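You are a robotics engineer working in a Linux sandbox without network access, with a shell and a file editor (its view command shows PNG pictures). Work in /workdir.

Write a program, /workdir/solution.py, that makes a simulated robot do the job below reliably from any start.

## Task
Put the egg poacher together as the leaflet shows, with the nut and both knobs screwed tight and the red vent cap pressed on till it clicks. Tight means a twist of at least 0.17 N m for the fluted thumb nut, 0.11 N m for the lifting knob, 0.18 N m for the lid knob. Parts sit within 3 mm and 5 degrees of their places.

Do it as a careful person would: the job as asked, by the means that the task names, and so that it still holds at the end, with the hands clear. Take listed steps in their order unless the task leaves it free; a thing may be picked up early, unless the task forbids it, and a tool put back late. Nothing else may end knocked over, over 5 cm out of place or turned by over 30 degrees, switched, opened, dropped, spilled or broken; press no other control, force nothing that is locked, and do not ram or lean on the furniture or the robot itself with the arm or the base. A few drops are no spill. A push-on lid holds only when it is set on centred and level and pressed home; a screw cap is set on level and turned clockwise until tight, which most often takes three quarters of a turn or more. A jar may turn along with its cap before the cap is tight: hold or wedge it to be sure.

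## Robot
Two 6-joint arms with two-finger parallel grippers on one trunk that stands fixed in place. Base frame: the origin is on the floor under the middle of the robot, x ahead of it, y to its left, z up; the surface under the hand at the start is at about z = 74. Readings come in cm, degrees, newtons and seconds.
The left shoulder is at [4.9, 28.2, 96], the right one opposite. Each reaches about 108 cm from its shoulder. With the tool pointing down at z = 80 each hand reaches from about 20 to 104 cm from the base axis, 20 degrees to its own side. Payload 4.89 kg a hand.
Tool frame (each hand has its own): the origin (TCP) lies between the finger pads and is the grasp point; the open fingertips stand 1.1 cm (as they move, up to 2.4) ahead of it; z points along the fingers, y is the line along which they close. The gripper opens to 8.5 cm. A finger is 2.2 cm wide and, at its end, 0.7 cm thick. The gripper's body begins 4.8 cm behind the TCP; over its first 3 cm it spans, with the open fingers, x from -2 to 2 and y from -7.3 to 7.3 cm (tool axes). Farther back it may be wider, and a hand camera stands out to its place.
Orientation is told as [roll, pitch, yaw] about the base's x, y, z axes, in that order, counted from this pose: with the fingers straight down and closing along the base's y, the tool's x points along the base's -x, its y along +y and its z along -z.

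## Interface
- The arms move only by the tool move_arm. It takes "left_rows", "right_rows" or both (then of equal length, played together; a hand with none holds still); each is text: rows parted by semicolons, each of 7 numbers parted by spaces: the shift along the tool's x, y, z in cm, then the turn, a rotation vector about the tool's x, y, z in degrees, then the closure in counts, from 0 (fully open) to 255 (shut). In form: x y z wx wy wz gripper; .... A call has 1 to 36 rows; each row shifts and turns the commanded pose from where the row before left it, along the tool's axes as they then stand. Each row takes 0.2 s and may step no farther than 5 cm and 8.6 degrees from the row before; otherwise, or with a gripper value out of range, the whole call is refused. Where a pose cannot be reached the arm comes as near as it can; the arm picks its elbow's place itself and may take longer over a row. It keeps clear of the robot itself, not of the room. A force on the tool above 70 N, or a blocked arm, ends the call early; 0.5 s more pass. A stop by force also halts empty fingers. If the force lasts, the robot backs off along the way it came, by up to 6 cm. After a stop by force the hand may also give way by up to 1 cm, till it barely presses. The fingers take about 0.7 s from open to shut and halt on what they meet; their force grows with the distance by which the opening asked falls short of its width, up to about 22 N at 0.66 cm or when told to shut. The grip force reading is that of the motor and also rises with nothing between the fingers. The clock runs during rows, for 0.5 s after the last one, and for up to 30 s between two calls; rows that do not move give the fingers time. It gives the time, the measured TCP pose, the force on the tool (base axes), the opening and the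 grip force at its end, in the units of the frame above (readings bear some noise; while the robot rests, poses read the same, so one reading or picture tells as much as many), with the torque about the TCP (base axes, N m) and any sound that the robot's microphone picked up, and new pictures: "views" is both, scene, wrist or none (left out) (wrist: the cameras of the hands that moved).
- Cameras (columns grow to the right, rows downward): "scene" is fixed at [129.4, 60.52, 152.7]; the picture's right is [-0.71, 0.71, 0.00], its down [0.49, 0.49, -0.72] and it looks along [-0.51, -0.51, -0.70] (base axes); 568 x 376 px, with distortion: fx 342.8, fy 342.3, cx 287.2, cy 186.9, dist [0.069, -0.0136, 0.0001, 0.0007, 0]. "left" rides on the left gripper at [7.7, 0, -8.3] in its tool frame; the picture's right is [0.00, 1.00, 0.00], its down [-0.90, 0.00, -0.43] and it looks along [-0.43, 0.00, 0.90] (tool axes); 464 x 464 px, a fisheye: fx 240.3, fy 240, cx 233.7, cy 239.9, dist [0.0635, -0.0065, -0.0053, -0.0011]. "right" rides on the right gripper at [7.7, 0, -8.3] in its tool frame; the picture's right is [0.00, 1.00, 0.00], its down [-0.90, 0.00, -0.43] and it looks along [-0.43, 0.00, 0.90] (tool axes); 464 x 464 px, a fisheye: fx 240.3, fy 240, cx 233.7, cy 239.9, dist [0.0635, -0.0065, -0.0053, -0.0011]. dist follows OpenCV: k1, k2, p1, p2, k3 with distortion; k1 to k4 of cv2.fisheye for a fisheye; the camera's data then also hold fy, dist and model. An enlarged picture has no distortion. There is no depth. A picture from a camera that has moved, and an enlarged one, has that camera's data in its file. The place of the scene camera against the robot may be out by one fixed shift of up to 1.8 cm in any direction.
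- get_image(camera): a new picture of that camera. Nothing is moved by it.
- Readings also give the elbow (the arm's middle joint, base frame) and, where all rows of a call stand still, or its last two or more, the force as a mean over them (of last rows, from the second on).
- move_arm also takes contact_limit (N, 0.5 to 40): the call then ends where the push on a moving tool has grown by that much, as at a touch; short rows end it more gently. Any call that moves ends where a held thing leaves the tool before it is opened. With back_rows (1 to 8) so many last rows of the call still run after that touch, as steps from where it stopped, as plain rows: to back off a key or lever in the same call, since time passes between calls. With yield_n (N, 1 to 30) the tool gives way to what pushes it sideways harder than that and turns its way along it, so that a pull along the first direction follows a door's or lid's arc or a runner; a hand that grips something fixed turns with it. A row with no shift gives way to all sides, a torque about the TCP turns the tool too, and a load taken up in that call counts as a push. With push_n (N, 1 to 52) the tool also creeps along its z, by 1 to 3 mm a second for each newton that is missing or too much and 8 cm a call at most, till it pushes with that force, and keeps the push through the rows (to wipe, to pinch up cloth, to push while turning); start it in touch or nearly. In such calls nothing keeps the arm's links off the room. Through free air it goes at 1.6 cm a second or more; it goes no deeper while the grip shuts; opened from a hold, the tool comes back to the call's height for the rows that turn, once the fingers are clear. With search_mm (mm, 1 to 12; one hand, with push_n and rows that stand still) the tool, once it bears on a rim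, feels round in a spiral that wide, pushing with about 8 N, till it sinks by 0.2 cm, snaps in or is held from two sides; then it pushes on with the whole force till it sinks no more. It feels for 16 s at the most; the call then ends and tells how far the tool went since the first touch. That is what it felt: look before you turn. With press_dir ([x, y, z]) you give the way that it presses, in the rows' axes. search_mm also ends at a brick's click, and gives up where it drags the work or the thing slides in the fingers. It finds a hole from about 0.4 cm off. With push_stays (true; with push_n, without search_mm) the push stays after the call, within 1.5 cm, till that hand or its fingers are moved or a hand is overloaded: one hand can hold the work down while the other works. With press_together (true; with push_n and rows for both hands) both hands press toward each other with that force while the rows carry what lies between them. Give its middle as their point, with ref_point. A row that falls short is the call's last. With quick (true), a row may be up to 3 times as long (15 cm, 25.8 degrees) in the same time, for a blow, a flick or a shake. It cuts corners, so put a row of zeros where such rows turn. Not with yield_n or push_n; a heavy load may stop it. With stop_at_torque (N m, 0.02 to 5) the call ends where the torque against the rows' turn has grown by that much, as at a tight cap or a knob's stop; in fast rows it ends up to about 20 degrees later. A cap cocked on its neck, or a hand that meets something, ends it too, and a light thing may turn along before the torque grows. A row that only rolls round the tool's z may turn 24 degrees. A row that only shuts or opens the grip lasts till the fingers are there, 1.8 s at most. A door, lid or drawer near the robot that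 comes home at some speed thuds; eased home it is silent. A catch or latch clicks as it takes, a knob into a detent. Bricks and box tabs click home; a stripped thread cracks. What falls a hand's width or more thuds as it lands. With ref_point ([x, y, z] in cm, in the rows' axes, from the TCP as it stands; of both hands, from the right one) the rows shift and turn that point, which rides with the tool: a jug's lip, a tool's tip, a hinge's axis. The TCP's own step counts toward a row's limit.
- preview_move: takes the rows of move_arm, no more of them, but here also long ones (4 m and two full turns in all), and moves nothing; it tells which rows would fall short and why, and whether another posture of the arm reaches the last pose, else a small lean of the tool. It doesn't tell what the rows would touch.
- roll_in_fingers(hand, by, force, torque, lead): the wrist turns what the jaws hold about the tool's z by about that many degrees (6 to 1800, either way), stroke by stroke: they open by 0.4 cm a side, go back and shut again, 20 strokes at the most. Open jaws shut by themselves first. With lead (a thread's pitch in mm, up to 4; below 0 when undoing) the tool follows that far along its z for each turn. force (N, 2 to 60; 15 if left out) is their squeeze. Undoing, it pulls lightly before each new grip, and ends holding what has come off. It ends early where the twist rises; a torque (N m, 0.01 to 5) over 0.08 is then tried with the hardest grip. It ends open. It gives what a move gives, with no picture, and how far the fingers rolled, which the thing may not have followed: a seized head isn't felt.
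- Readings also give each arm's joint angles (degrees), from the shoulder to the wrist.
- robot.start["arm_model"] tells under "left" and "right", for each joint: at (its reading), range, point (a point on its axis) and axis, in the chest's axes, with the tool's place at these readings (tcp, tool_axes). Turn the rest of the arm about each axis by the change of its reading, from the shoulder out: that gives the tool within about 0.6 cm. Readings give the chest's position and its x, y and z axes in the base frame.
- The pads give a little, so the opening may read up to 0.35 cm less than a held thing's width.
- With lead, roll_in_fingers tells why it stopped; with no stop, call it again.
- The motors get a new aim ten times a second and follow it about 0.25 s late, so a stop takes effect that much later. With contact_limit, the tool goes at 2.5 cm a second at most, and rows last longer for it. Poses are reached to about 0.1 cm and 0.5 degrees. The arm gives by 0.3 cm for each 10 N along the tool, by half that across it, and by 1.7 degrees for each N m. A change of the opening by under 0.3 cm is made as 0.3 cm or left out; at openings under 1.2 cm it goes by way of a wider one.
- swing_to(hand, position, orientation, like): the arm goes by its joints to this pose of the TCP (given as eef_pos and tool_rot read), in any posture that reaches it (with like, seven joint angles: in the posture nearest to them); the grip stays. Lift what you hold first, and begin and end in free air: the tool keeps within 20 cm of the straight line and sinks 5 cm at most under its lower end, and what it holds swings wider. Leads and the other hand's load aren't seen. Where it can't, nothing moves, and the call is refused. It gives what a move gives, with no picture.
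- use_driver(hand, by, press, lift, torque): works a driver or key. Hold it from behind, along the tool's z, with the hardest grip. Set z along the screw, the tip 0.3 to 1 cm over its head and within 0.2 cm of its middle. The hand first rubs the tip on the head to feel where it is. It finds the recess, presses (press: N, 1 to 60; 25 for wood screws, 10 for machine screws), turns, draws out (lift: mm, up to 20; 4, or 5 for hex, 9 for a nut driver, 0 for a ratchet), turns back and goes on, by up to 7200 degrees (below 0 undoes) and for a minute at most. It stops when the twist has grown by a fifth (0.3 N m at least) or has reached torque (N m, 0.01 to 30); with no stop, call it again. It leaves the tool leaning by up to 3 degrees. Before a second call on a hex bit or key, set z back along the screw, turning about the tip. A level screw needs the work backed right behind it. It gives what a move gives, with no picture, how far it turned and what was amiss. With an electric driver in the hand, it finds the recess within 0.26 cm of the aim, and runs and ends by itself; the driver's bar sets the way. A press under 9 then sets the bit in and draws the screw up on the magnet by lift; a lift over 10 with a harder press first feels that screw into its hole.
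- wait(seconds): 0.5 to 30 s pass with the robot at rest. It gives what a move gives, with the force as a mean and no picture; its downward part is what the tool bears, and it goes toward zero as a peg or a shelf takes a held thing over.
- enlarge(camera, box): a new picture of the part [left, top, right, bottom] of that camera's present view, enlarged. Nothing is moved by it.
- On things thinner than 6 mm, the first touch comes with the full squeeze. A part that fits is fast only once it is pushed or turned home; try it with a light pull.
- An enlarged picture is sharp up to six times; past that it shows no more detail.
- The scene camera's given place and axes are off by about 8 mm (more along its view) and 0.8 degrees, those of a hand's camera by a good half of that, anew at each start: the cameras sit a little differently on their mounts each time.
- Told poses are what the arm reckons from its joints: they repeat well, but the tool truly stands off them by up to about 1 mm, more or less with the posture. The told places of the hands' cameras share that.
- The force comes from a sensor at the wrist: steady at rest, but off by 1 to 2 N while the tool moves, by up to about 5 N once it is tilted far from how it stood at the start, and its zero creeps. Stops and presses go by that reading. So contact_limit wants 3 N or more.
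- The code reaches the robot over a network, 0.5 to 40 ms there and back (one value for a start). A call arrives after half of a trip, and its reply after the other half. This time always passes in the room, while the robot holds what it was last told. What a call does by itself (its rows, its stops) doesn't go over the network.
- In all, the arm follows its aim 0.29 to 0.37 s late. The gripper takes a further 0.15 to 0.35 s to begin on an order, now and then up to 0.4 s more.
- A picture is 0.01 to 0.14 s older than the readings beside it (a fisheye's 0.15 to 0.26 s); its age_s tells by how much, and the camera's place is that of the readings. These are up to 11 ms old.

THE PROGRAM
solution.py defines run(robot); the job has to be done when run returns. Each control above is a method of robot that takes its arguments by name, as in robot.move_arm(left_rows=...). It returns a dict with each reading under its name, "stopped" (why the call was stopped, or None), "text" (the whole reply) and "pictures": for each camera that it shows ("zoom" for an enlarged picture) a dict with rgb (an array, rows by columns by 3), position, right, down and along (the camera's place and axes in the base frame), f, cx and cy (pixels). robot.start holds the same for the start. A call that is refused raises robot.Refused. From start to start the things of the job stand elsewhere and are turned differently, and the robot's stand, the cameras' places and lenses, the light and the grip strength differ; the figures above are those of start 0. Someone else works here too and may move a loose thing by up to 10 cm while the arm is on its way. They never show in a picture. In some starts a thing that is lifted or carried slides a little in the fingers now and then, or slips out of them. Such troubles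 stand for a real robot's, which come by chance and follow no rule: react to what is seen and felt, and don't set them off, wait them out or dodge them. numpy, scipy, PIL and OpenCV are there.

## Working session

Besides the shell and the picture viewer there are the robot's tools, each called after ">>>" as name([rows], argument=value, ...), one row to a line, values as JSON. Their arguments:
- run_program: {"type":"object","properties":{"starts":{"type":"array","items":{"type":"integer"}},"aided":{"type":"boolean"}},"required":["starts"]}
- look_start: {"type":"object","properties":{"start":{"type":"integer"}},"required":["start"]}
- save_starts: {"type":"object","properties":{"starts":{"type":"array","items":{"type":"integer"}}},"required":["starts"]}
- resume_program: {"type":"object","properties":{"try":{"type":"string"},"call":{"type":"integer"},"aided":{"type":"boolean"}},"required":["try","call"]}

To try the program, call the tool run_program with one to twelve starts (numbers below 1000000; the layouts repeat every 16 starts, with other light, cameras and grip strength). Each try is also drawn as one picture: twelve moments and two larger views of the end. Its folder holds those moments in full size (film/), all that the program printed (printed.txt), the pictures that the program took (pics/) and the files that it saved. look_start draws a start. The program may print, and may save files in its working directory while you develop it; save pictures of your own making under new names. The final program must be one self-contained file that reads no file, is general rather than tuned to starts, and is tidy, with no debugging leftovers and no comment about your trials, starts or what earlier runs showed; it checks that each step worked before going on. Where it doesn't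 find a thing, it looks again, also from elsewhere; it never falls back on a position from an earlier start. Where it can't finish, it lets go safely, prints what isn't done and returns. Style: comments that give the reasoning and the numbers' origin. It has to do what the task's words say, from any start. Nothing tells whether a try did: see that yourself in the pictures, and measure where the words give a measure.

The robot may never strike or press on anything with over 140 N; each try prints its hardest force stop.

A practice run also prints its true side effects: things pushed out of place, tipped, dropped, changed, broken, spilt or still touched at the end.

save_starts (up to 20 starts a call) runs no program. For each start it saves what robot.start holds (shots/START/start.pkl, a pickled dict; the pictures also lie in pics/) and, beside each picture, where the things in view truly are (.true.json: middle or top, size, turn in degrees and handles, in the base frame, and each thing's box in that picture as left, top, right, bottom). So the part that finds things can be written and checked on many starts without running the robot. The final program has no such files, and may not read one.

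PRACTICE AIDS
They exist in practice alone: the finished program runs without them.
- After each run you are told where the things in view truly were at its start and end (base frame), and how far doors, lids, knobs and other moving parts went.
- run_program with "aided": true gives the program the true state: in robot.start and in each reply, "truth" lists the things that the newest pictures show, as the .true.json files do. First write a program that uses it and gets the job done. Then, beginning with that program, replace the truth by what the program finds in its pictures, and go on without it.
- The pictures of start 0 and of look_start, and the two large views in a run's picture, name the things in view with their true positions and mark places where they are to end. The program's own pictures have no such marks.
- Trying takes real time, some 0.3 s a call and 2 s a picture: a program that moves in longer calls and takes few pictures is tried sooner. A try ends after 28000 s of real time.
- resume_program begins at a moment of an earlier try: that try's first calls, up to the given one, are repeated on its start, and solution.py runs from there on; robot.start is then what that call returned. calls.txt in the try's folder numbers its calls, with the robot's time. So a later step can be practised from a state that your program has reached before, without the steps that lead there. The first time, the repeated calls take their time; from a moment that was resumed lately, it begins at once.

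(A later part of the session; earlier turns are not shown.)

>>> run_program(starts=[71,72,73,74,75,76,77,78,79,80,81,82])

```text
start 71: the program ran to its end; ended at 1506 s after 745 calls; force stops 0; side effects: none; picture: runs/038_start71/film.png
truly, at the start (base frame, cm): poacher pan middle [84.0, 12.8, 77.5], turned 90.0 degrees; pan handle middle [76.4, 35.7, 74.8], turned -166.0 degrees; three-armed trivet middle [62.5, 53.5, 76.9], turned -92.0 degrees; cup plate middle [64.0, -23.4, 74.9], turned -42.0 degrees; poaching cup middle [71.2, 24.4, 76.4], turned 152.0 degrees; poaching cup middle [99.7, 17.1, 76.4], turned 155.0 degrees; poaching cup middle [84.0, 48.7, 76.4], turned 113.0 degrees; poaching cup middle [109.4, 29.8, 76.4], turned 145.0 degrees; poacher lid middle [94.3, -17.3, 77.4], turned -165.0 degrees; finger guard middle [69.1, 4.0, 74.6], turned 15.0 degrees; fluted thumb nut middle [84.0, 58.8, 75.2], turned 10.0 degrees; lifting knob middle [107.4, 47.9, 75.2], turned 41.0 degrees; lid knob middle [94.9, -34.4, 75.5], turned 152.0 degrees; vent cap middle [81.1, 27.9, 74.8], turned -109.0 degrees; leaflet middle [54.1, 14.0, 87.3], turned 90.0 degrees
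truly, at the end (base frame, cm): poacher pan middle [84.0, 12.8, 77.5], turned 90.0 degrees; pan handle middle [84.1, 28.8, 79.4], turned 90.0 degrees; three-armed trivet middle [85.0, 8.2, 77.4], turned -151.0 degrees; cup plate middle [84.0, 9.9, 78.6], turned -2.0 degrees; poaching cup middle [80.4, 13.8, 77.8], turned 132.0 degrees; poaching cup middle [80.2, 6.3, 77.8], turned -137.0 degrees; poaching cup middle [87.9, 13.4, 77.8], turned 43.0 degrees; poaching cup middle [87.5, 6.1, 77.8], turned -47.0 degrees; poacher lid middle [83.9, 10.0, 83.7], turned 89.0 degrees; finger guard middle [83.9, 10.0, 85.8], turned 13.0 degrees; fluted thumb nut middle [84.1, 23.6, 81.4], turned -26.0 degrees; lifting knob middle [84.0, 9.9, 80.8], turned 4.0 degrees; lid knob middle [83.9, 10.0, 87.9], turned 162.0 degrees; vent cap middle [89.9, 9.8, 84.2], turned -125.0 degrees
Trying again, since the cup has slid in the fingers.
Trying again, since the cup has slipped out of the fingers.
The egg poacher is put together.

start 72: the program ran to its end; ended at 1056 s after 544 calls; force stops 0; side effects: none; picture: runs/038_start72/film.png
truly, at the start (base frame, cm): poacher pan middle [56.3, 18.0, 77.5], turned 87.0 degrees; pan handle middle [62.9, 57.8, 74.8], turned -4.0 degrees; three-armed trivet middle [39.4, 55.8, 76.9], turned -156.0 degrees; cup plate middle [40.4, -17.1, 74.9], turned -113.0 degrees; poaching cup middle [65.3, 36.8, 76.4], turned 77.0 degrees; poaching cup middle [63.9, 48.0, 76.4], turned 130.0 degrees; poaching cup middle [87.5, 22.9, 76.4], turned 175.0 degrees; poaching cup middle [72.3, 68.9, 76.4], turned 103.0 degrees; poacher lid middle [73.2, -8.7, 77.4], turned -165.0 degrees; finger guard middle [49.4, -1.1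, 74.6], turned 88.0 degrees; fluted thumb nut middle [77.4, 41.0, 75.2], turned -164.0 degrees; lifting knob middle [49.4, 36.3, 75.2], turned -72.0 degrees; lid knob middle [61.5, -25.2, 75.5], turned 74.0 degrees; vent cap middle [74.6, 12.3, 74.8], turned 149.0 degrees; leaflet middle [30.9, 20.8, 87.3], turned 90.0 degrees
truly, at the end (base frame, cm): poacher pan middle [56.2, 17.9, 77.5], turned 87.0 degrees; pan handle middle [57.1, 33.9, 79.4], turned 86.0 degrees; three-armed trivet middle [54.1, 15.1, 77.4], turned 89.0 degrees; cup plate middle [56.1, 15.1, 78.6], turned -91.0 degrees; poaching cup middle [59.8, 11.4, 77.8], turned -46.0 degrees; poaching cup middle [52.4, 11.5, 77.8], turned -136.0 degrees; poaching cup middle [52.7, 18.8, 77.8], turned 136.0 degrees; poaching cup middle [59.9, 18.8, 77.8], turned 45.0 degrees; poacher lid middle [56.1, 15.1, 83.7], turned 86.0 degrees; finger guard middle [56.0, 15.1, 85.8], turned 118.0 degrees; fluted thumb nut middle [56.7, 28.7, 81.4], turned -163.0 degrees; lifting knob middle [56.1, 15.0, 80.8], turned -45.0 degrees; lid knob middle [56.1, 15.1, 87.9], turned 130.0 degrees; vent cap middle [62.1, 14.7, 84.2], turned 160.0 degrees
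The egg poacher is put together.

start 73: the program ran to its end; ended at 1667 s after 709 calls; force stops 0; side effects: none; picture: runs/038_start73/film.png
truly, at the start (base frame, cm): poacher pan middle [84.0, 12.8, 77.5], turned 90.0 degrees; pan handle middle [102.1, 22.1, 74.8], turned 60.0 degrees; three-armed trivet middle [58.1, 54.6, 76.9], turned -28.0 degrees; cup plate middle [57.0, -20.8, 74.9], turned -90.0 degrees; poaching cup middle [70.3, 26.2, 76.4], turned 165.0 degrees; poaching cup middle [85.4, 31.1, 76.4], turned -93.0 degrees; poaching cup middle [98.2, 43.9, 76.4], turned 61.0 degrees; poaching cup middle [76.1, 63.3, 76.4], turned 126.0 degrees; poacher lid middle [86.8, -15.7, 77.4], turned -25.0 degrees; finger guard middle [68.8, 3.6, 74.6], turned -117.0 degrees; fluted thumb nut middle [80.3, 41.1, 75.2], turned -125.0 degrees; lifting knob middle [97.7, 55.9, 75.2], turned 124.0 degrees; lid knob middle [77.7, -36.7, 75.5], turned -59.0 degrees; vent cap middle [101.1, 7.0, 74.8], turned -66.0 degrees; leaflet middle [54.1, 14.0, 87.3], turned 90.0 degrees
truly, at the end (base frame, cm): poacher pan middle [84.0, 12.8, 77.5], turned 90.0 degrees; pan handle middle [102.3, 15.8, 75.3], turned 42.0 degrees; three-armed trivet middle [58.1, 54.6, 76.9], turned -28.0 degrees; cup plate middle [57.0, -20.8, 74.9], turned -90.0 degrees; poaching cup middle [70.3, 26.2, 76.4], turned 165.0 degrees; poaching cup middle [85.4, 31.1, 76.4], turned -93.0 degrees; poaching cup middle [98.2, 43.9, 76.4], turned 61.0 degrees; poaching cup middle [76.1, 63.3, 76.4], turned 126.0 degrees; poacher lid middle [86.8, -15.7, 77.4], turned -25.0 degrees; finger guard middle [68.8, 3.6, 74.6], turned -117.0 degrees; fluted thumb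 nut middle [80.3, 41.1, 75.2], turned -125.0 degrees; lifting knob middle [97.7, 55.9, 75.2], turned 124.0 degrees; lid knob middle [77.7, -36.7, 75.5], turned -59.0 degrees; vent cap middle [101.1, 7.0, 74.8], turned -66.0 degrees
Trying again, since the handle has slipped out of the fingers.
Trying again, since the handle was not gripped.
Trying again, since the handle was not gripped.
Trying again, since the handle was not gripped.
Trying again, since the handle was not gripped.
Trying again, since no way was found to move the handle.
Trying again, since no way was found to move the handle.
Trying again, since the handle is not where it was.
Trying again, since no way was found to move the handle.
Trying again, since no way was found to move the handle.
Trying again, since no way was found to move the handle.
Trying again, since no way was found to move the handle.
Trying again, since the handle was not gripped.
Trying again, since the handle needs another grip.
Stopped, since the handle could not be fitted. Not done: handle, nut, trivet, plate, lifting knob, cup, cup, cup, cup, lid, finger guard, lid knob, vent cap

start 74: the program ran to its end; ended at 2565 s after 1312 calls; force stops 0; side effects: none; picture: runs/038_start74/film.png
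truly, at the start (base frame, cm): poacher pan middle [75.4, 2.2, 77.5], turned 86.0 degrees; pan handle middle [82.3, 28.0, 74.8], turned 88.0 degrees; three-armed trivet middle [55.5, 49.5, 76.9], turned 25.0 degrees; cup plate middle [57.8, -33.0, 74.9], turned 88.0 degrees; poaching cup middle [61.5, 11.4, 76.4], turned 165.0 degrees; poaching cup middle [101.4, 21.4, 76.4], turned 67.0 degrees; poaching cup middle [47.0, 33.3, 76.4], turned -28.0 degrees; poaching cup middle [62.8, 31.5, 76.4], turned 92.0 degrees; poacher lid middle [88.4, -25.2, 77.4], turned 167.0 degrees; finger guard middle [95.6, 0.1, 74.6], turned -89.0 degrees; fluted thumb nut middle [74.2, 32.6, 75.2], turned 108.0 degrees; lifting knob middle [91.5, 18.6, 75.2], turned 132.0 degrees; lid knob middle [70.8, -34.2, 75.5], turned 93.0 degrees; vent cap middle [74.8, 23.3, 74.8], turned -15.0 degrees; leaflet middle [44.1, 4.0, 87.3], turned 90.0 degrees
truly, at the end (base frame, cm): poacher pan middle [75.5, 2.1, 77.5], turned 86.0 degrees; pan handle middle [76.8, 18.1, 79.4], turned 85.0 degrees; three-armed trivet middle [75.2, 1.3, 77.4], turned -4.0 degrees; cup plate middle [75.2, -0.7, 78.6], turned -4.0 degrees; poaching cup middle [61.5, 11.4, 76.4], turned 165.0 degrees; poaching cup middle [101.4, 21.4, 76.4], turned 67.0 degrees; poaching cup middle [61.7, -12.0, 76.4], turned -49.0 degrees; poaching cup middle [71.1, -4.3, 77.8], turned -139.0 degrees; poacher lid middle [88.4, -25.2, 77.4], turned 167.0 degrees; finger guard middle [91.1, -2.7, 74.6], turned -99.0 degrees; fluted thumb nut middle [76.3, 12.9, 81.4], turned 136.0 degrees; lifting knob middle [75.1, -0.7, 80.8], turned 89.0 degrees; lid knob middle [70.8, -34.2, 75.5], turned 93.0 degrees; vent cap middle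 [74.8, 23.3, 74.8], turned -15.0 degrees
Trying again, since the trivet has slipped out of the fingers.
Trying again, since the cup has slid in the fingers.
Trying again, since the cup does not go in.
Trying again, since the cup does not go in.
Trying again, since the cup does not go in.
Trying again, since the cup has slid in the fingers.
Trying again, since the cup does not go in.
Trying again, since the cup does not go in.
Trying again, since the cup does not go in.
Trying again, since the cup does not go in.
Trying again, since the cup does not go in.
Trying again, since the cup does not go in.
Trying again, since the cup does not go in.
Trying again, since the cup does not go in.
Trying again, since the cup has slid in the fingers.
Stopped, since the cup could not be fitted. Not done: cup, cup, cup, lid, finger guard, lid knob, vent cap

start 75: the program ran to its end; ended at 1080 s after 572 calls; force stops 0; side effects: none; picture: runs/038_start75/film.png
truly, at the start (base frame, cm): poacher pan middle [78.6, -6.8, 77.5], turned -5.0 degrees; pan handle middle [79.4, 20.8, 74.8], turned 9.0 degrees; three-armed trivet middle [47.8, 28.3, 76.9], turned 89.0 degrees; cup plate middle [47.7, -39.6, 74.9], turned -14.0 degrees; poaching cup middle [58.1, 2.0, 76.4], turned 171.0 degrees; poaching cup middle [60.1, 13.3, 76.4], turned -179.0 degrees; poaching cup middle [87.1, 12.4, 76.4], turned 173.0 degrees; poaching cup middle [62.3, 41.9, 76.4], turned -96.0 degrees; poacher lid middle [79.5, -34.4, 77.4], turned -18.0 degrees; finger guard middle [60.7, -23.3, 74.6], turned 72.0 degrees; fluted thumb nut middle [71.5, 8.4, 75.2], turned -37.0 degrees; lifting knob middle [66.3, 32.6, 75.2], turned -143.0 degrees; lid knob middle [73.6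, -52.8, 75.5], turned -146.0 degrees; vent cap middle [60.1, -15.4, 74.8], turned -73.0 degrees; leaflet middle [40.6, -5.3, 87.3], turned 91.0 degrees
truly, at the end (base frame, cm): poacher pan middle [78.6, -6.8, 77.5], turned -4.0 degrees; pan handle middle [94.6, -7.9, 79.4], turned -4.0 degrees; three-armed trivet middle [73.8, -7.5, 77.4], turned 116.0 degrees; cup plate middle [75.6, -6.7, 78.6], turned -4.0 degrees; poaching cup middle [79.0, -10.5, 77.8], turned -50.0 degrees; poaching cup middle [71.6, -10.1, 77.8], turned -139.0 degrees; poaching cup middle [72.2, -2.8, 77.8], turned 129.0 degrees; poaching cup middle [79.6, -3.3, 77.8], turned 41.0 degrees; poacher lid middle [75.8, -6.6, 83.7], turned -7.0 degrees; finger guard middle [75.8, -6.6, 85.8], turned 106.0 degrees; fluted thumb nut middle [89.3, -7.5, 81.4], turned -102.0 degrees; lifting knob middle [75.6, -6.7, 80.8], turned -123.0 degrees; lid knob middle [75.8, -6.6, 87.9], turned -108.0 degrees; vent cap middle [75.2, -12.6, 84.2], turned -5.0 degrees; churn paddle middle [55.0, 79.0, 75.5], turned 115.0 degrees
The egg poacher is put together.

start 76: the program ran to its end; ended at 1207 s after 631 calls; force stops 0; side effects: none; picture: runs/038_start76/film.png
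truly, at the start (base frame, cm): poacher pan middle [74.0, -2.2, 77.5], turned 90.0 degrees; pan handle middle [89.4, 17.2, 74.8], turned -167.0 degrees; three-armed trivet middle [53.1, 47.3, 76.9], turned -12.0 degrees; cup plate middle [55.9, -47.6, 74.9], turned 61.0 degrees; poaching cup middle [60.7, 9.5, 76.4], turned 150.0 degrees; poaching cup middle [51.9, 29.4, 76.4], turned 105.0 degrees; poaching cup middle [69.3, 33.3, 76.4], turned 171.0 degrees; poaching cup middle [79.0, 47.5, 76.4], turned 42.0 degrees; poacher lid middle [92.3, -28.6, 77.4], turned -173.0 degrees; finger guard middle [70.0, -24.5, 74.6], turned 109.0 degrees; fluted thumb nut middle [71.3, 15.6, 75.2], turned 142.0 degrees; lifting knob middle [89.2, 26.3, 75.2], turned -25.0 degrees; lid knob middle [83.7, -46.2, 75.5], turned -49.0 degrees; vent cap middle [94.8, -9.3, 74.8], turned 104.0 degrees; leaflet middle [44.1, -1.0, 87.3], turned 90.0 degrees
truly, at the end (base frame, cm): poacher pan middle [74.0, -2.2, 77.5], turned 90.0 degrees; pan handle middle [74.0, 13.8, 79.4], turned 90.0 degrees; three-armed trivet middle [74.9, -3.3, 77.4], turned -30.0 degrees; cup plate middle [74.0, -5.0, 78.6], turned 90.0 degrees; poaching cup middle [70.3, -1.3, 77.8], turned 135.0 degrees; poaching cup middle [77.8, -1.4, 77.8], turned 44.0 degrees; poaching cup middle [70.2, -8.8, 77.8], turned -135.0 degrees; poaching cup middle [77.6, -8.7, 77.8], turned -45.0 degrees; poacher lid middle [74.2, -5.0, 83.7], turned 90.0 degrees; finger guard middle [74.2, -5.0, 85.8], turned 126.0 degrees; fluted thumb nut middle [74.0, 8.6, 81.4], turned -85.0 degrees; lifting knob middle [73.9, -5.1, 80.8], turned 1.0 degrees; lid knob middle [74.2, -5.0, 87.9], turned -7.0 degrees; vent cap middle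 [80.2, -5.0, 84.2], turned 104.0 degrees
The egg poacher is put together.

start 77: the program ran to its end; ended at 1070 s after 540 calls; force stops 0; side effects: none; picture: runs/038_start77/film.png
truly, at the start (base frame, cm): poacher pan middle [65.0, -1.3, 77.5], turned 86.0 degrees; pan handle middle [95.8, 19.2, 74.8], turned 3.0 degrees; three-armed trivet middle [54.9, 39.7, 76.9], turned 90.0 degrees; cup plate middle [44.0, -38.7, 74.9], turned 83.0 degrees; poaching cup middle [81.9, 7.2, 76.4], turned -112.0 degrees; poaching cup middle [63.3, 20.7, 76.4], turned -8.0 degrees; poaching cup middle [75.3, 20.1, 76.4], turned -150.0 degrees; poaching cup middle [64.0, 53.6, 76.4], turned 15.0 degrees; poacher lid middle [72.5, -29.5, 77.4], turned -30.0 degrees; finger guard middle [58.9, -23.8, 74.6], turned 72.0 degrees; fluted thumb nut middle [81.0, 34.5, 75.2], turned -113.0 degrees; lifting knob middle [73.9, 31.8, 75.2], turned -169.0 degrees; lid knob middle [70.4, -51.1, 75.5], turned -177.0 degrees; vent cap middle [53.9, 16.3, 74.8], turned 44.0 degrees; leaflet middle [40.6, -1.3, 87.3], turned 92.0 degrees
truly, at the end (base frame, cm): poacher pan middle [64.9, -1.3, 77.5], turned 86.0 degrees; pan handle middle [66.0, 14.7, 79.4], turned 86.0 degrees; three-armed trivet middle [62.8, -4.0, 77.4], turned 86.0 degrees; cup plate middle [64.8, -4.2, 78.6], turned 87.0 degrees; poaching cup middle [61.0, -7.7, 77.8], turned -139.0 degrees; poaching cup middle [68.4, -8.0, 77.8], turned -48.0 degrees; poaching cup middle [61.4, -0.4, 77.8], turned 133.0 degrees; poaching cup middle [68.8, -0.6, 77.8], turned 42.0 degrees; poacher lid middle [64.8, -4.2, 83.7], turned 87.0 degrees; finger guard middle [64.8, -4.2, 85.8], turned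 94.0 degrees; fluted thumb nut middle [65.6, 9.4, 81.4], turned -131.0 degrees; lifting knob middle [64.8, -4.1, 80.8], turned -119.0 degrees; lid knob middle [64.8, -4.2, 87.9], turned -140.0 degrees; vent cap middle [70.8, -4.5, 84.2], turned -5.0 degrees
Trying again, since the cup was not gripped.
The egg poacher is put together.

start 78: the program ran to its end; ended at 1279 s after 649 calls; force stops 0; side effects: none; picture: runs/038_start78/film.png
truly, at the start (base frame, cm): poacher pan middle [67.2, -4.6, 77.5], turned 91.0 degrees; pan handle middle [85.8, 1.5, 74.8], turned -77.0 degrees; three-armed trivet middle [37.7, 32.1, 76.9], turned 4.0 degrees; cup plate middle [43.9, -44.5, 74.9], turned -146.0 degrees; poaching cup middle [52.0, 6.1, 76.4], turned 169.0 degrees; poaching cup middle [52.3, 32.9, 76.4], turned -105.0 degrees; poaching cup middle [73.3, 17.3, 76.4], turned -88.0 degrees; poaching cup middle [81.1, 45.8, 76.4], turned -70.0 degrees; poacher lid middle [76.6, -38.7, 77.4], turned -168.0 degrees; finger guard middle [50.0, -6.5, 74.6], turned -161.0 degrees; fluted thumb nut middle [60.0, 40.8, 75.2], turned 67.0 degrees; lifting knob middle [61.1, 23.5, 75.2], turned 26.0 degrees; lid knob middle [65.3, -57.6, 75.5], turned -107.0 degrees; vent cap middle [56.0, 16.0, 74.8], turned -112.0 degrees; leaflet middle [34.3, -3.3, 87.3], turned 90.0 degrees
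truly, at the end (base frame, cm): poacher pan middle [67.2, -4.5, 77.5], turned 91.0 degrees; pan handle middle [66.9, 11.6, 79.4], turned 91.0 degrees; three-armed trivet middle [68.1, -5.6, 77.4], turned -28.0 degrees; cup plate middle [67.2, -7.3, 78.6], turned -89.0 degrees; poaching cup middle [63.5, -3.7, 77.8], turned 137.0 degrees; poaching cup middle [63.6, -11.0, 77.8], turned -134.0 degrees; poaching cup middle [71.0, -10.9, 77.8], turned -44.0 degrees; poaching cup middle [70.8, -3.5, 77.8], turned 46.0 degrees; poacher lid middle [67.2, -7.3, 83.7], turned 92.0 degrees; finger guard middle [67.2, -7.4, 85.8], turned -178.0 degrees; fluted thumb nut middle [67.0, 6.3, 81.4], turned 36.0 degrees; lifting knob middle [67.2, -7.4, 80.8], turned -109.0 degrees; lid knob middle [67.2, -7.3, 87.9], turned -66.0 degrees; vent cap middle [73.2, -7.2, 84.2], turned -156.0 degrees; churn paddle middle [50.0, 79.0, 75.5], turned 115.0 degrees
Trying again, since the handle has slid in the fingers.
Trying again, since the handle has slid in the fingers.
The egg poacher is put together.

start 79: the program ran to its end; ended at 1781 s after 870 calls; force stops 0; side effects: none; picture: runs/038_start79/film.png
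truly, at the start (base frame, cm): poacher pan middle [79.0, -2.2, 77.5], turned 90.0 degrees; pan handle middle [97.0, -4.9, 74.8], turned -102.0 degrees; three-armed trivet middle [53.1, 40.7, 76.9], turned -118.0 degrees; cup plate middle [53.3, -35.4, 74.9], turned 2.0 degrees; poaching cup middle [66.9, 7.6, 76.4], turned 164.0 degrees; poaching cup middle [101.5, 14.1, 76.4], turned 81.0 degrees; poaching cup middle [78.8, 29.5, 76.4], turned 118.0 degrees; poaching cup middle [97.5, 26.0, 76.4], turned 115.0 degrees; poacher lid middle [92.7, -29.8, 77.4], turned -170.0 degrees; finger guard middle [71.7, -27.0, 74.6], turned 128.0 degrees; fluted thumb nut middle [99.5, 42.8, 75.2], turned 20.0 degrees; lifting knob middle [72.6, 37.5, 75.2], turned -145.0 degrees; lid knob middle [69.9, -42.3, 75.5], turned -144.0 degrees; vent cap middle [82.8, 21.7, 74.8], turned -8.0 degrees; leaflet middle [50.7, -1.4, 87.3], turned 90.0 degrees
truly, at the end (base frame, cm): poacher pan middle [79.0, -2.2, 77.5], turned 90.0 degrees; pan handle middle [79.0, 13.9, 79.4], turned 90.0 degrees; three-armed trivet middle [79.9, -6.8, 77.4], turned -150.0 degrees; cup plate middle [79.0, -5.0, 78.6], turned 0.0 degrees; poaching cup middle [82.6, -1.3, 77.8], turned 46.0 degrees; poaching cup middle [75.4, -1.4, 77.8], turned 135.0 degrees; poaching cup middle [75.4, -8.6, 77.8], turned -136.0 degrees; poaching cup middle [82.7, -8.6, 77.8], turned -45.0 degrees; poacher lid middle [79.0, -5.1, 83.7], turned 90.0 degrees; finger guard middle [79.0, -5.0, 85.8], turned 142.0 degrees; fluted thumb nut middle [79.1, 8.6, 81.4], turned 4.0 degrees; lifting knob middle [78.9, -5.0, 80.8], turned -119.0 degrees; lid knob middle [79.0, -5.1, 87.9], turned -78.0 degrees; vent cap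 middle [85.0, -5.1, 84.2], turned -174.0 degrees
Trying again, since the handle has slipped out of the fingers.
Trying again, since the handle was not gripped.
Trying again, since the handle was not gripped.
Trying again, since the cup has slipped out of the fingers.
Trying again, since the lid is not where it was.
Trying again, since the lid knob has slipped out of the fingers.
The egg poacher is put together.

start 80: the program ran to its end; ended at 1503 s after 727 calls; force stops 0; side effects: none; picture: runs/038_start80/film.png
truly, at the start (base frame, cm): poacher pan middle [79.6, 0.1, 77.5], turned 95.0 degrees; pan handle middle [99.6, 29.5, 74.8], turned 104.0 degrees; three-armed trivet middle [54.4, 38.7, 76.9], turned -8.0 degrees; cup plate middle [54.9, -39.3, 74.9], turned -82.0 degrees; poaching cup middle [63.6, -4.1, 76.4], turned -2.0 degrees; poaching cup middle [82.0, 24.0, 76.4], turned -59.0 degrees; poaching cup middle [75.7, 37.6, 76.4], turned 1.0 degrees; poaching cup middle [91.2, 49.1, 76.4], turned -158.0 degrees; poacher lid middle [97.4, -27.1, 77.4], turned -101.0 degrees; finger guard middle [68.6, -19.4, 74.6], turned -118.0 degrees; fluted thumb nut middle [73.6, 17.3, 75.2], turned 156.0 degrees; lifting knob middle [100.4, 10.5, 75.2], turned -27.0 degrees; lid knob middle [81.4, -26.5, 75.5], turned -168.0 degrees; vent cap middle [71.9, 24.3, 74.8], turned 58.0 degrees; leaflet middle [49.1, -1.0, 87.3], turned 90.0 degrees
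truly, at the end (base frame, cm): poacher pan middle [79.6, 0.2, 77.5], turned 95.0 degrees; pan handle middle [78.4, 16.2, 79.4], turned 94.0 degrees; cup plate middle [79.9, -2.6, 78.6], turned -84.0 degrees; poaching cup middle [83.9, -5.7, 77.8], turned -39.0 degrees; poaching cup middle [76.7, -6.6, 77.8], turned -128.0 degrees; poaching cup middle [83.1, 1.5, 77.8], turned 51.0 degrees; poaching cup middle [75.8, 0.7, 77.8], turned 141.0 degrees; poacher lid middle [80.0, -2.7, 83.7], turned 96.0 degrees; finger guard middle [80.0, -2.7, 85.8], turned -114.0 degrees; fluted thumb nut middle [78.7, 10.9, 81.4], turned 129.0 degrees; lifting knob middle [79.8, -2.6, 80.8], turned 9.0 degrees; lid knob middle [80.0, -2.7, 87.9], turned -151.0 degrees; vent cap middle [86.0, -2.1, 84.2], turned 49.0 degrees
Trying again, since the handle is not where it was.
Trying again, since the handle has slipped out of the fingers.
Trying again, since the plate has slid in the fingers.
Trying again, since the cup has slid in the fingers.
Trying again, since the lid needs another grip.
The egg poacher is put together.

start 81: the program ran to its end; ended at 1091 s after 600 calls; force stops 0; side effects: none; picture: runs/038_start81/film.png
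truly, at the start (base frame, cm): poacher pan middle [69.0, 2.8, 77.5], turned 90.0 degrees; pan handle middle [82.5, 28.3, 74.8], turned -26.0 degrees; three-armed trivet middle [40.6, 35.6, 76.9], turned 91.0 degrees; cup plate middle [53.3, -34.4, 74.9], turned -77.0 degrees; poaching cup middle [66.1, 19.5, 76.4], turned -180.0 degrees; poaching cup middle [63.5, 32.4, 76.4], turned -81.0 degrees; poaching cup middle [71.1, 48.9, 76.4], turned -65.0 degrees; poaching cup middle [52.1, 52.3, 76.4], turned 41.0 degrees; poacher lid middle [83.3, -25.4, 77.4], turned -49.0 degrees; finger guard middle [59.7, -16.2, 74.6], turned 89.0 degrees; fluted thumb nut middle [88.3, 13.0, 75.2], turned 138.0 degrees; lifting knob middle [82.5, 40.1, 75.2], turned -172.0 degrees; lid knob middle [71.1, -45.3, 75.5], turned -76.0 degrees; vent cap middle [72.3, 37.1, 74.8], turned 174.0 degrees; leaflet middle [40.4, 2.5, 87.3], turned 92.0 degrees
truly, at the end (base frame, cm): poacher pan middle [69.0, 3.0, 77.5], turned 89.0 degrees; pan handle middle [69.4, 19.0, 79.4], turned 88.0 degrees; three-armed trivet middle [66.8, 0.2, 77.4], turned 88.0 degrees; cup plate middle [68.8, 0.2, 78.6], turned -92.0 degrees; poaching cup middle [65.3, 3.9, 77.8], turned 134.0 degrees; poaching cup middle [65.1, -3.3, 77.8], turned -137.0 degrees; poaching cup middle [72.6, 3.6, 77.8], turned 43.0 degrees; poaching cup middle [72.3, -3.5, 77.8], turned -47.0 degrees; poacher lid middle [68.8, 0.1, 83.7], turned 89.0 degrees; finger guard middle [68.8, 0.1, 85.8], turned 117.0 degrees; fluted thumb nut middle [69.2, 13.8, 81.4], turned 140.0 degrees; lifting knob middle [68.8, 0.2, 80.8], turned -120.0 degrees; lid knob middle [68.8, 0.1, 87.9], turned -35.0 degrees; vent cap middle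 [74.8, 0.0, 84.2], turned 172.0 degrees
The egg poacher is put together.

start 82: the program ran to its end; ended at 1201 s after 602 calls; force stops 0; side effects: none; picture: runs/038_start82/film.png
truly, at the start (base frame, cm): poacher pan middle [84.0, -7.2, 77.5], turned 90.0 degrees; pan handle middle [93.3, 18.4, 74.8], turned 81.0 degrees; three-armed trivet middle [59.8, 34.4, 76.9], turned 36.0 degrees; cup plate middle [59.8, -49.6, 74.9], turned 2.0 degrees; poaching cup middle [71.8, 3.7, 76.4], turned 169.0 degrees; poaching cup middle [107.1, 12.6, 76.4], turned 153.0 degrees; poaching cup middle [80.5, 23.6, 76.4], turned -163.0 degrees; poaching cup middle [85.8, 45.6, 76.4], turned 56.0 degrees; poacher lid middle [94.7, -38.0, 77.4], turned -104.0 degrees; finger guard middle [71.8, -30.0, 74.6], turned 153.0 degrees; fluted thumb nut middle [79.7, 12.5, 75.2], turned -29.0 degrees; lifting knob middle [68.6, 15.5, 75.2], turned -127.0 degrees; lid knob middle [78.4, -42.4, 75.5], turned 12.0 degrees; vent cap middle [97.0, -7.1, 74.8], turned 41.0 degrees; leaflet middle [54.8, -3.1, 87.3], turned 91.0 degrees
truly, at the end (base frame, cm): poacher pan middle [84.0, -7.2, 77.5], turned 90.0 degrees; pan handle middle [84.0, 8.9, 79.4], turned 89.0 degrees; three-armed trivet middle [85.0, -8.3, 77.4], turned -30.0 degrees; cup plate middle [84.0, -10.0, 78.6], turned -1.0 degrees; poaching cup middle [87.6, -13.8, 77.8], turned -46.0 degrees; poaching cup middle [80.3, -13.6, 77.8], turned -136.0 degrees; poaching cup middle [80.3, -6.3, 77.8], turned 136.0 degrees; poaching cup middle [87.6, -6.5, 77.8], turned 44.0 degrees; poacher lid middle [84.1, -9.9, 83.7], turned 89.0 degrees; finger guard middle [84.1, -9.9, 85.8],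 turned 169.0 degrees; fluted thumb nut middle [84.0, 3.6, 81.4], turned -40.0 degrees; lifting knob middle [84.0, -10.0, 80.8], turned -88.0 degrees; lid knob middle [84.1, -9.9, 87.9], turned 35.0 degrees; vent cap middle [90.1, -10.0, 84.2], turned 76.0 degrees
Trying again, since the trivet is not where it was.
Trying again, since the vent cap is not where it was.
The egg poacher is put together.
```

```bash
cd /workdir; wc -l src/*; grep -v "^  #\|^    ev" runs/038_start73/log.txt | cut -c1-220 | head -120
```

```text
    21 src/00_head.py
    79 src/10_geom.py
   153 src/20_shape.py
   270 src/25_parts.py
   255 src/30_view.py
   184 src/35_find.py
   109 src/40_arm.py
   163 src/45_hand.py
   384 src/50_plan.py
   336 src/60_work.py
   168 src/70_fit.py
   463 src/80_job.py
  2585 total
scan pan(83.42 9.81 74.00 y89.6 t0.0)0.54 plate(56.79 -20.16 74.00 y-0.8 t0.0)0.44 trivet(57.42 52.32 74.00 y91.3 t0.0)0.52 cup(70.19 26.01 74.00 y163.7 t0.0)0.93 finger guard(68.55 3.79 74.00 y-0.0 t0.0)0.80 nut(80.14 4
scan pan(85.04 -11.63 74.00 y-94.0 t0.0)0.49 pan(83.90 10.09 74.00 y89.4 t0.0)0.61 lid(86.51 -15.18 74.00 y-115.6 t0.0)0.90 handle(97.92 15.28 74.00 y59.3 t0.0)0.66 cup(85.47 30.86 74.00 y-93.2 t0.0)0.83 cup(98.11 43.36 
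scan trivet(57.61 52.93 74.00 y91.5 t0.0)0.48 cup(76.34 63.07 74.00 y125.6 t0.0)0.93 lid knob(69.58 6.41 74.00 y-0.0 t0.0)0.53 nut(104.50 29.23 74.00 y-1.3 t0.0)0.32 vent cap(100.51 7.62 74.00 y-0.0 t0.0)0.90 (11s)
scan trivet(57.19 52.76 74.00 y91.4 t0.0)0.86 lid knob(66.97 6.25 74.00 y-0.0 t0.0)0.45 (6s)
scan plate(57.77 -20.42 74.00 y-0.1 t0.0)0.90 handle(46.75 -5.95 74.00 y1.4 t0.0)0.26 lid knob(78.09 -35.88 74.00 y-0.0 t0.0)0.69 nut(86.16 24.30 74.00 y10.7 t0.0)0.31 (12s)
scan  (3s)
scan  (3s)
scan lid knob(68.45 0.21 74.00 y-0.0 t0.0)0.34 (4s)
SURVEY table 73.99 leaflet(63.60 14.00 73.99 y-0.0 t0.0); cup(70.14 26.23 73.99 y164.0 t0.0); cup(75.98 63.36 73.99 y125.8 t0.0); plate(56.87 -20.83 73.99 y-0.2 t0.0); vent cap(100.74 7.24 73.99 y-0.0 t0.0); lid(86.56 -1
STEP 0 handle call 75 t 98.6
SWEEPS vent cap (100.74 7.24 73.99 y-0.0 t0.0)
strokes 104 (26s)
TAKE handle (97.99 15.35 73.99 y59.7 t0.0) left lean 16 cost 2.3 width 2.25 fits False draw None
see seize handle (98.12 15.38 73.99 y59.3 t0.0) moved [0.10 -0.10 0.00 0.00 0.00 -0.40] share 0.75
see seize handle (98.06 15.43 73.99 y58.5 t0.0) moved [0.01 0.08 0.00 0.00 0.00 -0.77] share 0.79
hold vs grip [0.13 -0.13 0.01 0.04 -0.15 -0.57] bias [0.01 -0.00 -0.01 -0.00 0.02 -0.00] share 0.79 (18s)
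PUT handle (72.03 -3.77 73.99 y-90.3 t0.0) left lean 16
TROUBLE in put_down : the handle has slipped out of the fingers
FIND handle
CLUES [101.3  17.2  74.8]2.5:0.60 [97.6 19.2 81.5]2.5:0.60 [86.3 20.5 74.8]2.5:0.30 [83.4 21.  80.5]2.5:0.30 [83.8 10.  75.2]9.0:0.20 [83.8 10.  78.8]9.0:0.20 [83.8 10.  81.8]9.0:0.20 [99.2 15.2 74.8]8.0:0.20 (0s)
hint (95.28 14.51 77.55 y34.6 t33.1) 1.31 (2s)
hint (97.60 14.16 73.35 y78.5 t44.9) 0.96 (2s)
hint (83.22 11.19 78.51 y86.2 t15.0) 0.57 (2s)
hint (83.94 15.94 75.65 y92.6 t33.3) 0.84 (2s)
hint (87.52 4.46 75.31 y103.3 t52.9) 0.70 (6s)
hint (87.66 4.57 75.26 y98.1 t53.1) 0.69 (9s)
hint (79.86 -4.22 77.71 y44.0 t45.3) 0.81 (8s)
hint (94.90 14.43 77.83 y34.3 t32.5) 0.91 (9s)
EXAMINE (95.28 14.51 77.55 y34.6 t33.1)
see examine handle (95.28 12.12 74.41 y35.9 t28.9) moved [0.10 0.03 -0.27 0.13 -0.40 -0.21] share 0.51
EXAMINED True (95.28 12.12 74.41 y35.9 t28.9) fallen True (25s)
FOUND (95.28 12.12 74.41 y35.9 t28.9) (68s)
STAND 2 takes, cost 6.6 (73.23 47.63 73.99 y5.9 t0.0) (0s)
TAKE handle (95.28 12.12 74.41 y35.9 t28.9) left lean 22 cost 1.7 width 2.25 fits False draw None
see seize handle (95.57 12.23 74.41 y36.6 t28.9) moved [0.30 -0.07 -0.03 -0.01 -0.34 0.62] share 0.73
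see look_around vent cap (101.01 7.05 73.99 y-0.0 t0.0) moved [0.27 -0.19 0.00 0.00 0.00 0.00] share 1.00
see look_around pan (83.86 9.98 73.99 y89.7 t0.0) moved [-0.02 -0.07 0.00 0.00 0.00 -0.05] share 0.73
TROUBLE in take : the handle was not gripped
FIND handle
CLUES [102.1  16.6  74.8]2.5:0.60 [87.1 20.5 74.8]2.5:0.31 [85.3 21.4 79. ]2.5:0.31 [83.9 10.  75.2]9.0:0.20 [83.9 10.  78.8]9.0:0.20 [83.9 10.  81.8]9.0:0.20 [101.7  17.1  74.9]8.0:0.20 (0s)
hint (95.37 13.41 76.53 y33.7 t30.9) 1.37 (3s)
hint (89.39 12.80 80.78 y107.4 t30.9) 0.52 (3s)
hint (83.59 18.75 74.16 y89.9 t49.9) 0.79 (2s)
hint (87.67 4.14 74.80 y90.8 t50.2) 0.66 (9s)
hint (92.83 1.12 71.35 y78.9 t49.7) 0.41 (16s)
hint (89.27 6.26 81.40 y46.0 t48.2) 0.63 (9s)
hint (94.80 14.04 78.11 y33.2 t31.6) 0.81 (8s)
EXAMINE (95.37 13.41 76.53 y33.7 t30.9)
see examine handle (95.52 11.75 74.25 y34.8 t27.1) moved [0.09 -0.05 0.12 -0.32 0.88 0.31] share 0.47
EXAMINED True (95.52 11.75 74.25 y34.8 t27.1) fallen True (14s)
FOUND (95.52 11.75 74.25 y34.8 t27.1) (67s)
STAND 4 takes, cost 6.1 (73.22 47.77 73.99 y4.8 t0.0) (0s)
TAKE handle (95.52 11.75 74.25 y34.8 t27.1) left lean 20 cost 1.9 width 2.45 fits False draw [0. 3.]
see seize handle (95.63 11.76 74.25 y35.1 t27.1) moved [0.09 -0.04 -0.02 -0.00 -0.12 0.23] share 0.53
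see look_around vent cap (101.01 7.08 73.99 y-0.0 t0.0) moved [-0.00 0.03 0.00 0.00 0.00 0.00] share 0.94
see look_around pan (83.86 9.99 73.99 y90.0 t0.0) moved [0.00 0.00 0.00 0.00 0.00 0.34] share 0.75
TROUBLE in take : the handle was not gripped
FIND handle
CLUES [102.2  17.   74.8]2.5:0.60 [87.2 20.6 74.8]2.5:0.32 [85.4 21.3 79. ]2.5:0.32 [83.9 10.  75.2]9.0:0.20 [83.9 10.  78.8]9.0:0.20 [83.9 10.  81.8]9.0:0.20 [101.8  16.5  74.9]8.0:0.20 (0s)
hint (94.73 12.86 77.74 y39.7 t37.3) 1.14 (3s)
hint (86.67 15.34 74.09 y91.7 t21.0) 0.46 (4s)
hint (83.48 17.58 73.38 y89.3 t31.1) 0.78 (4s)
hint (87.81 5.43 76.12 y86.4 t52.8) 0.77 (11s)
hint (88.77 7.39 76.78 y39.3 t36.7) 0.57 (9s)
hint (89.55 5.74 81.09 y44.7 t49.9) 0.65 (12s)
hint (94.46 13.25 78.43 y39.9 t38.0) 0.80 (10s)
EXAMINE (94.73 12.86 77.74 y39.7 t37.3)
see examine handle (95.89 11.25 74.48 y39.3 t29.0) moved [0.14 -0.11 0.17 -1.30 0.62 0.67] share 0.56
EXAMINED True (95.89 11.25 74.48 y39.3 t29.0) fallen True (14s)
FOUND (95.89 11.25 74.48 y39.3 t29.0) (70s)
STAND 12 takes, cost 3.9 (73.29 47.17 73.99 y9.3 t0.0) (1s)
TAKE handle (95.89 11.25 74.48 y39.3 t29.0) left lean 22 cost 0.9 width 2.45 fits False draw [0. 3.]
see seize handle (96.17 11.36 74.48 y39.9 t29.0) moved [0.29 -0.08 -0.04 -0.01 -0.30 0.53] share 0.64
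see look_around vent cap (101.03 7.04 73.99 y-0.0 t0.0) moved [0.02 -0.04 0.00 0.00 0.00 0.00] share 1.00
see look_around pan (83.88 9.99 73.99 y90.0 t0.0) moved [-0.00 -0.03 0.00 0.00 0.00 -0.01] share 0.79
TROUBLE in take : the handle was not gripped
FIND handle
CLUES [102.5  16.6  74.8]2.5:0.60 [92.3 25.  74.8]2.5:0.32 [92.3  8.2 74.8]2.5:0.21 [91.3 12.8 81.5]2.5:0.21 [83.9 10.  75.2]9.0:0.20 [83.9 10.  78.8]9.0:0.20 [83.9 10.  81.8]9.0:0.20 [101.9  16.6  75.1]8.0:0.20 (0s)
hint (94.58 12.77 78.61 y41.8 t40.5) 1.29 (2s)
hint (92.64 15.28 72.91 y89.7 t17.0) 0.41 (2s)
hint (94.37 3.58 73.95 y85.8 t55.1) 0.54 (3s)
hint (86.66 8.44 80.30 y73.4 t54.7) 0.88 (2s)
hint (87.98 5.12 75.61 y78.8 t52.5) 0.78 (6s)
hint (90.55 3.46 78.54 y67.6 t46.5) 0.39 (8s)
hint (89.08 11.60 82.57 y0.0 t50.5) 0.59 (9s)
hint (96.01 11.90 74.84 y35.0 t23.3) 1.01 (7s)
EXAMINE (94.58 12.77 78.61 y41.8 t40.5)
see examine handle (96.28 10.73 74.44 y40.4 t29.5) moved [0.05 -0.15 0.32 -0.64 0.89 0.92] share 0.58
EXAMINED True (96.28 10.73 74.44 y40.4 t29.5) fallen True (14s)
FOUND (96.28 10.73 74.44 y40.4 t29.5) (56s)
STAND 8 takes, cost 3.9 (73.32 47.02 73.99 y10.4 t0.0) (0s)
TAKE handle (96.28 10.73 74.44 y40.4 t29.5) left lean 22 cost 0.9 width 2.45 fits False draw [0. 3.]
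see seize handle (96.50 10.77 74.44 y41.0 t29.5) moved [0.19 -0.10 -0.05 0.00 -0.32 0.56] share 0.64
see look_around vent cap (101.03 7.04 73.99 y-0.0 t0.0) moved [-0.00 0.01 0.00 0.00 0.00 0.00] share 0.96
see look_around pan (83.87 9.98 73.99 y90.0 t0.0) moved [-0.01 0.02 0.00 0.00 0.00 0.01] share 0.76
TROUBLE in take : the handle was not gripped
FIND handle
CLUES [102.7  16.   74.8]2.5:0.60 [92.8 25.  74.8]2.5:0.33 [83.9 10.  75.2]9.0:0.20 [83.9 10.  78.8]9.0:0.20 [83.9 10.  81.8]9.0:0.20 [102.1  16.2  75.1]8.0:0.20 (0s)
hint (96.27 10.15 74.50 y40.8 t29.0) 1.34 (2s)
hint (92.63 14.15 73.44 y90.1 t17.6) 0.46 (2s)
hint (87.83 4.78 75.44 y69.0 t54.8) 0.78 (7s)
hint (90.03 5.87 77.28 y49.7 t48.9) 0.64 (8s)
hint (89.01 5.76 81.50 y48.2 t49.8) 0.71 (9s)
hint (96.51 11.01 75.37 y40.6 t30.9) 1.04 (7s)
EXAMINE (96.27 10.15 74.50 y40.8 t29.0)
see examine handle (96.22 10.87 74.47 y40.0 t21.6) moved [0.00 -0.07 -0.11 -0.34 -1.55 0.94] share 0.49
EXAMINED False (96.22 10.87 74.47 y40.0 t21.6) fallen True (15s)
EXAMINE (96.51 11.01 75.37 y40.6 t30.9)
see examine handle (96.22 10.83 74.43 y40.3 t21.3) moved [-0.14 -0.10 -0.13 0.17 -1.14 0.83] share 0.49
EXAMINED False (96.22 10.83 74.43 y40.3 t21.3) fallen True (15s)
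EXAMINE (87.83 4.78 75.44 y69.0 t54.8)
see examine handle (105.24 19.63 75.65 y-138.7 t23.3) moved [15.62 -0.36 -0.10 0.82 1.83 177.43] share 0.49
EXAMINED True (105.24 19.63 75.65 y-138.7 t23.3) fallen True (16s)
FOUND (105.24 19.63 75.65 y-138.7 t23.3) (83s)
TROUBLE in stand : no way was found to move the handle
FIND handle
CLUES [102.7  16.2  74.8]2.5:0.60 [86.5 20.1 74.8]2.5:0.36 [84.5 20.3 79. ]2.5:0.36 [83.9 10.  75.2]9.0:0.20 [83.9 10.  78.8]9.0:0.20 [83.9 10.  81.8]9.0:0.20 [99.5 14.3 76.2]8.0:0.20 (0s)
hint (96.47 10.30 74.47 y40.7 t29.4) 1.36 (2s)
hint (84.11 10.58 77.90 y90.5 t7.7) 0.65 (2s)
hint (84.91 12.85 70.52 y93.7 t41.3) 0.86 (2s)
```

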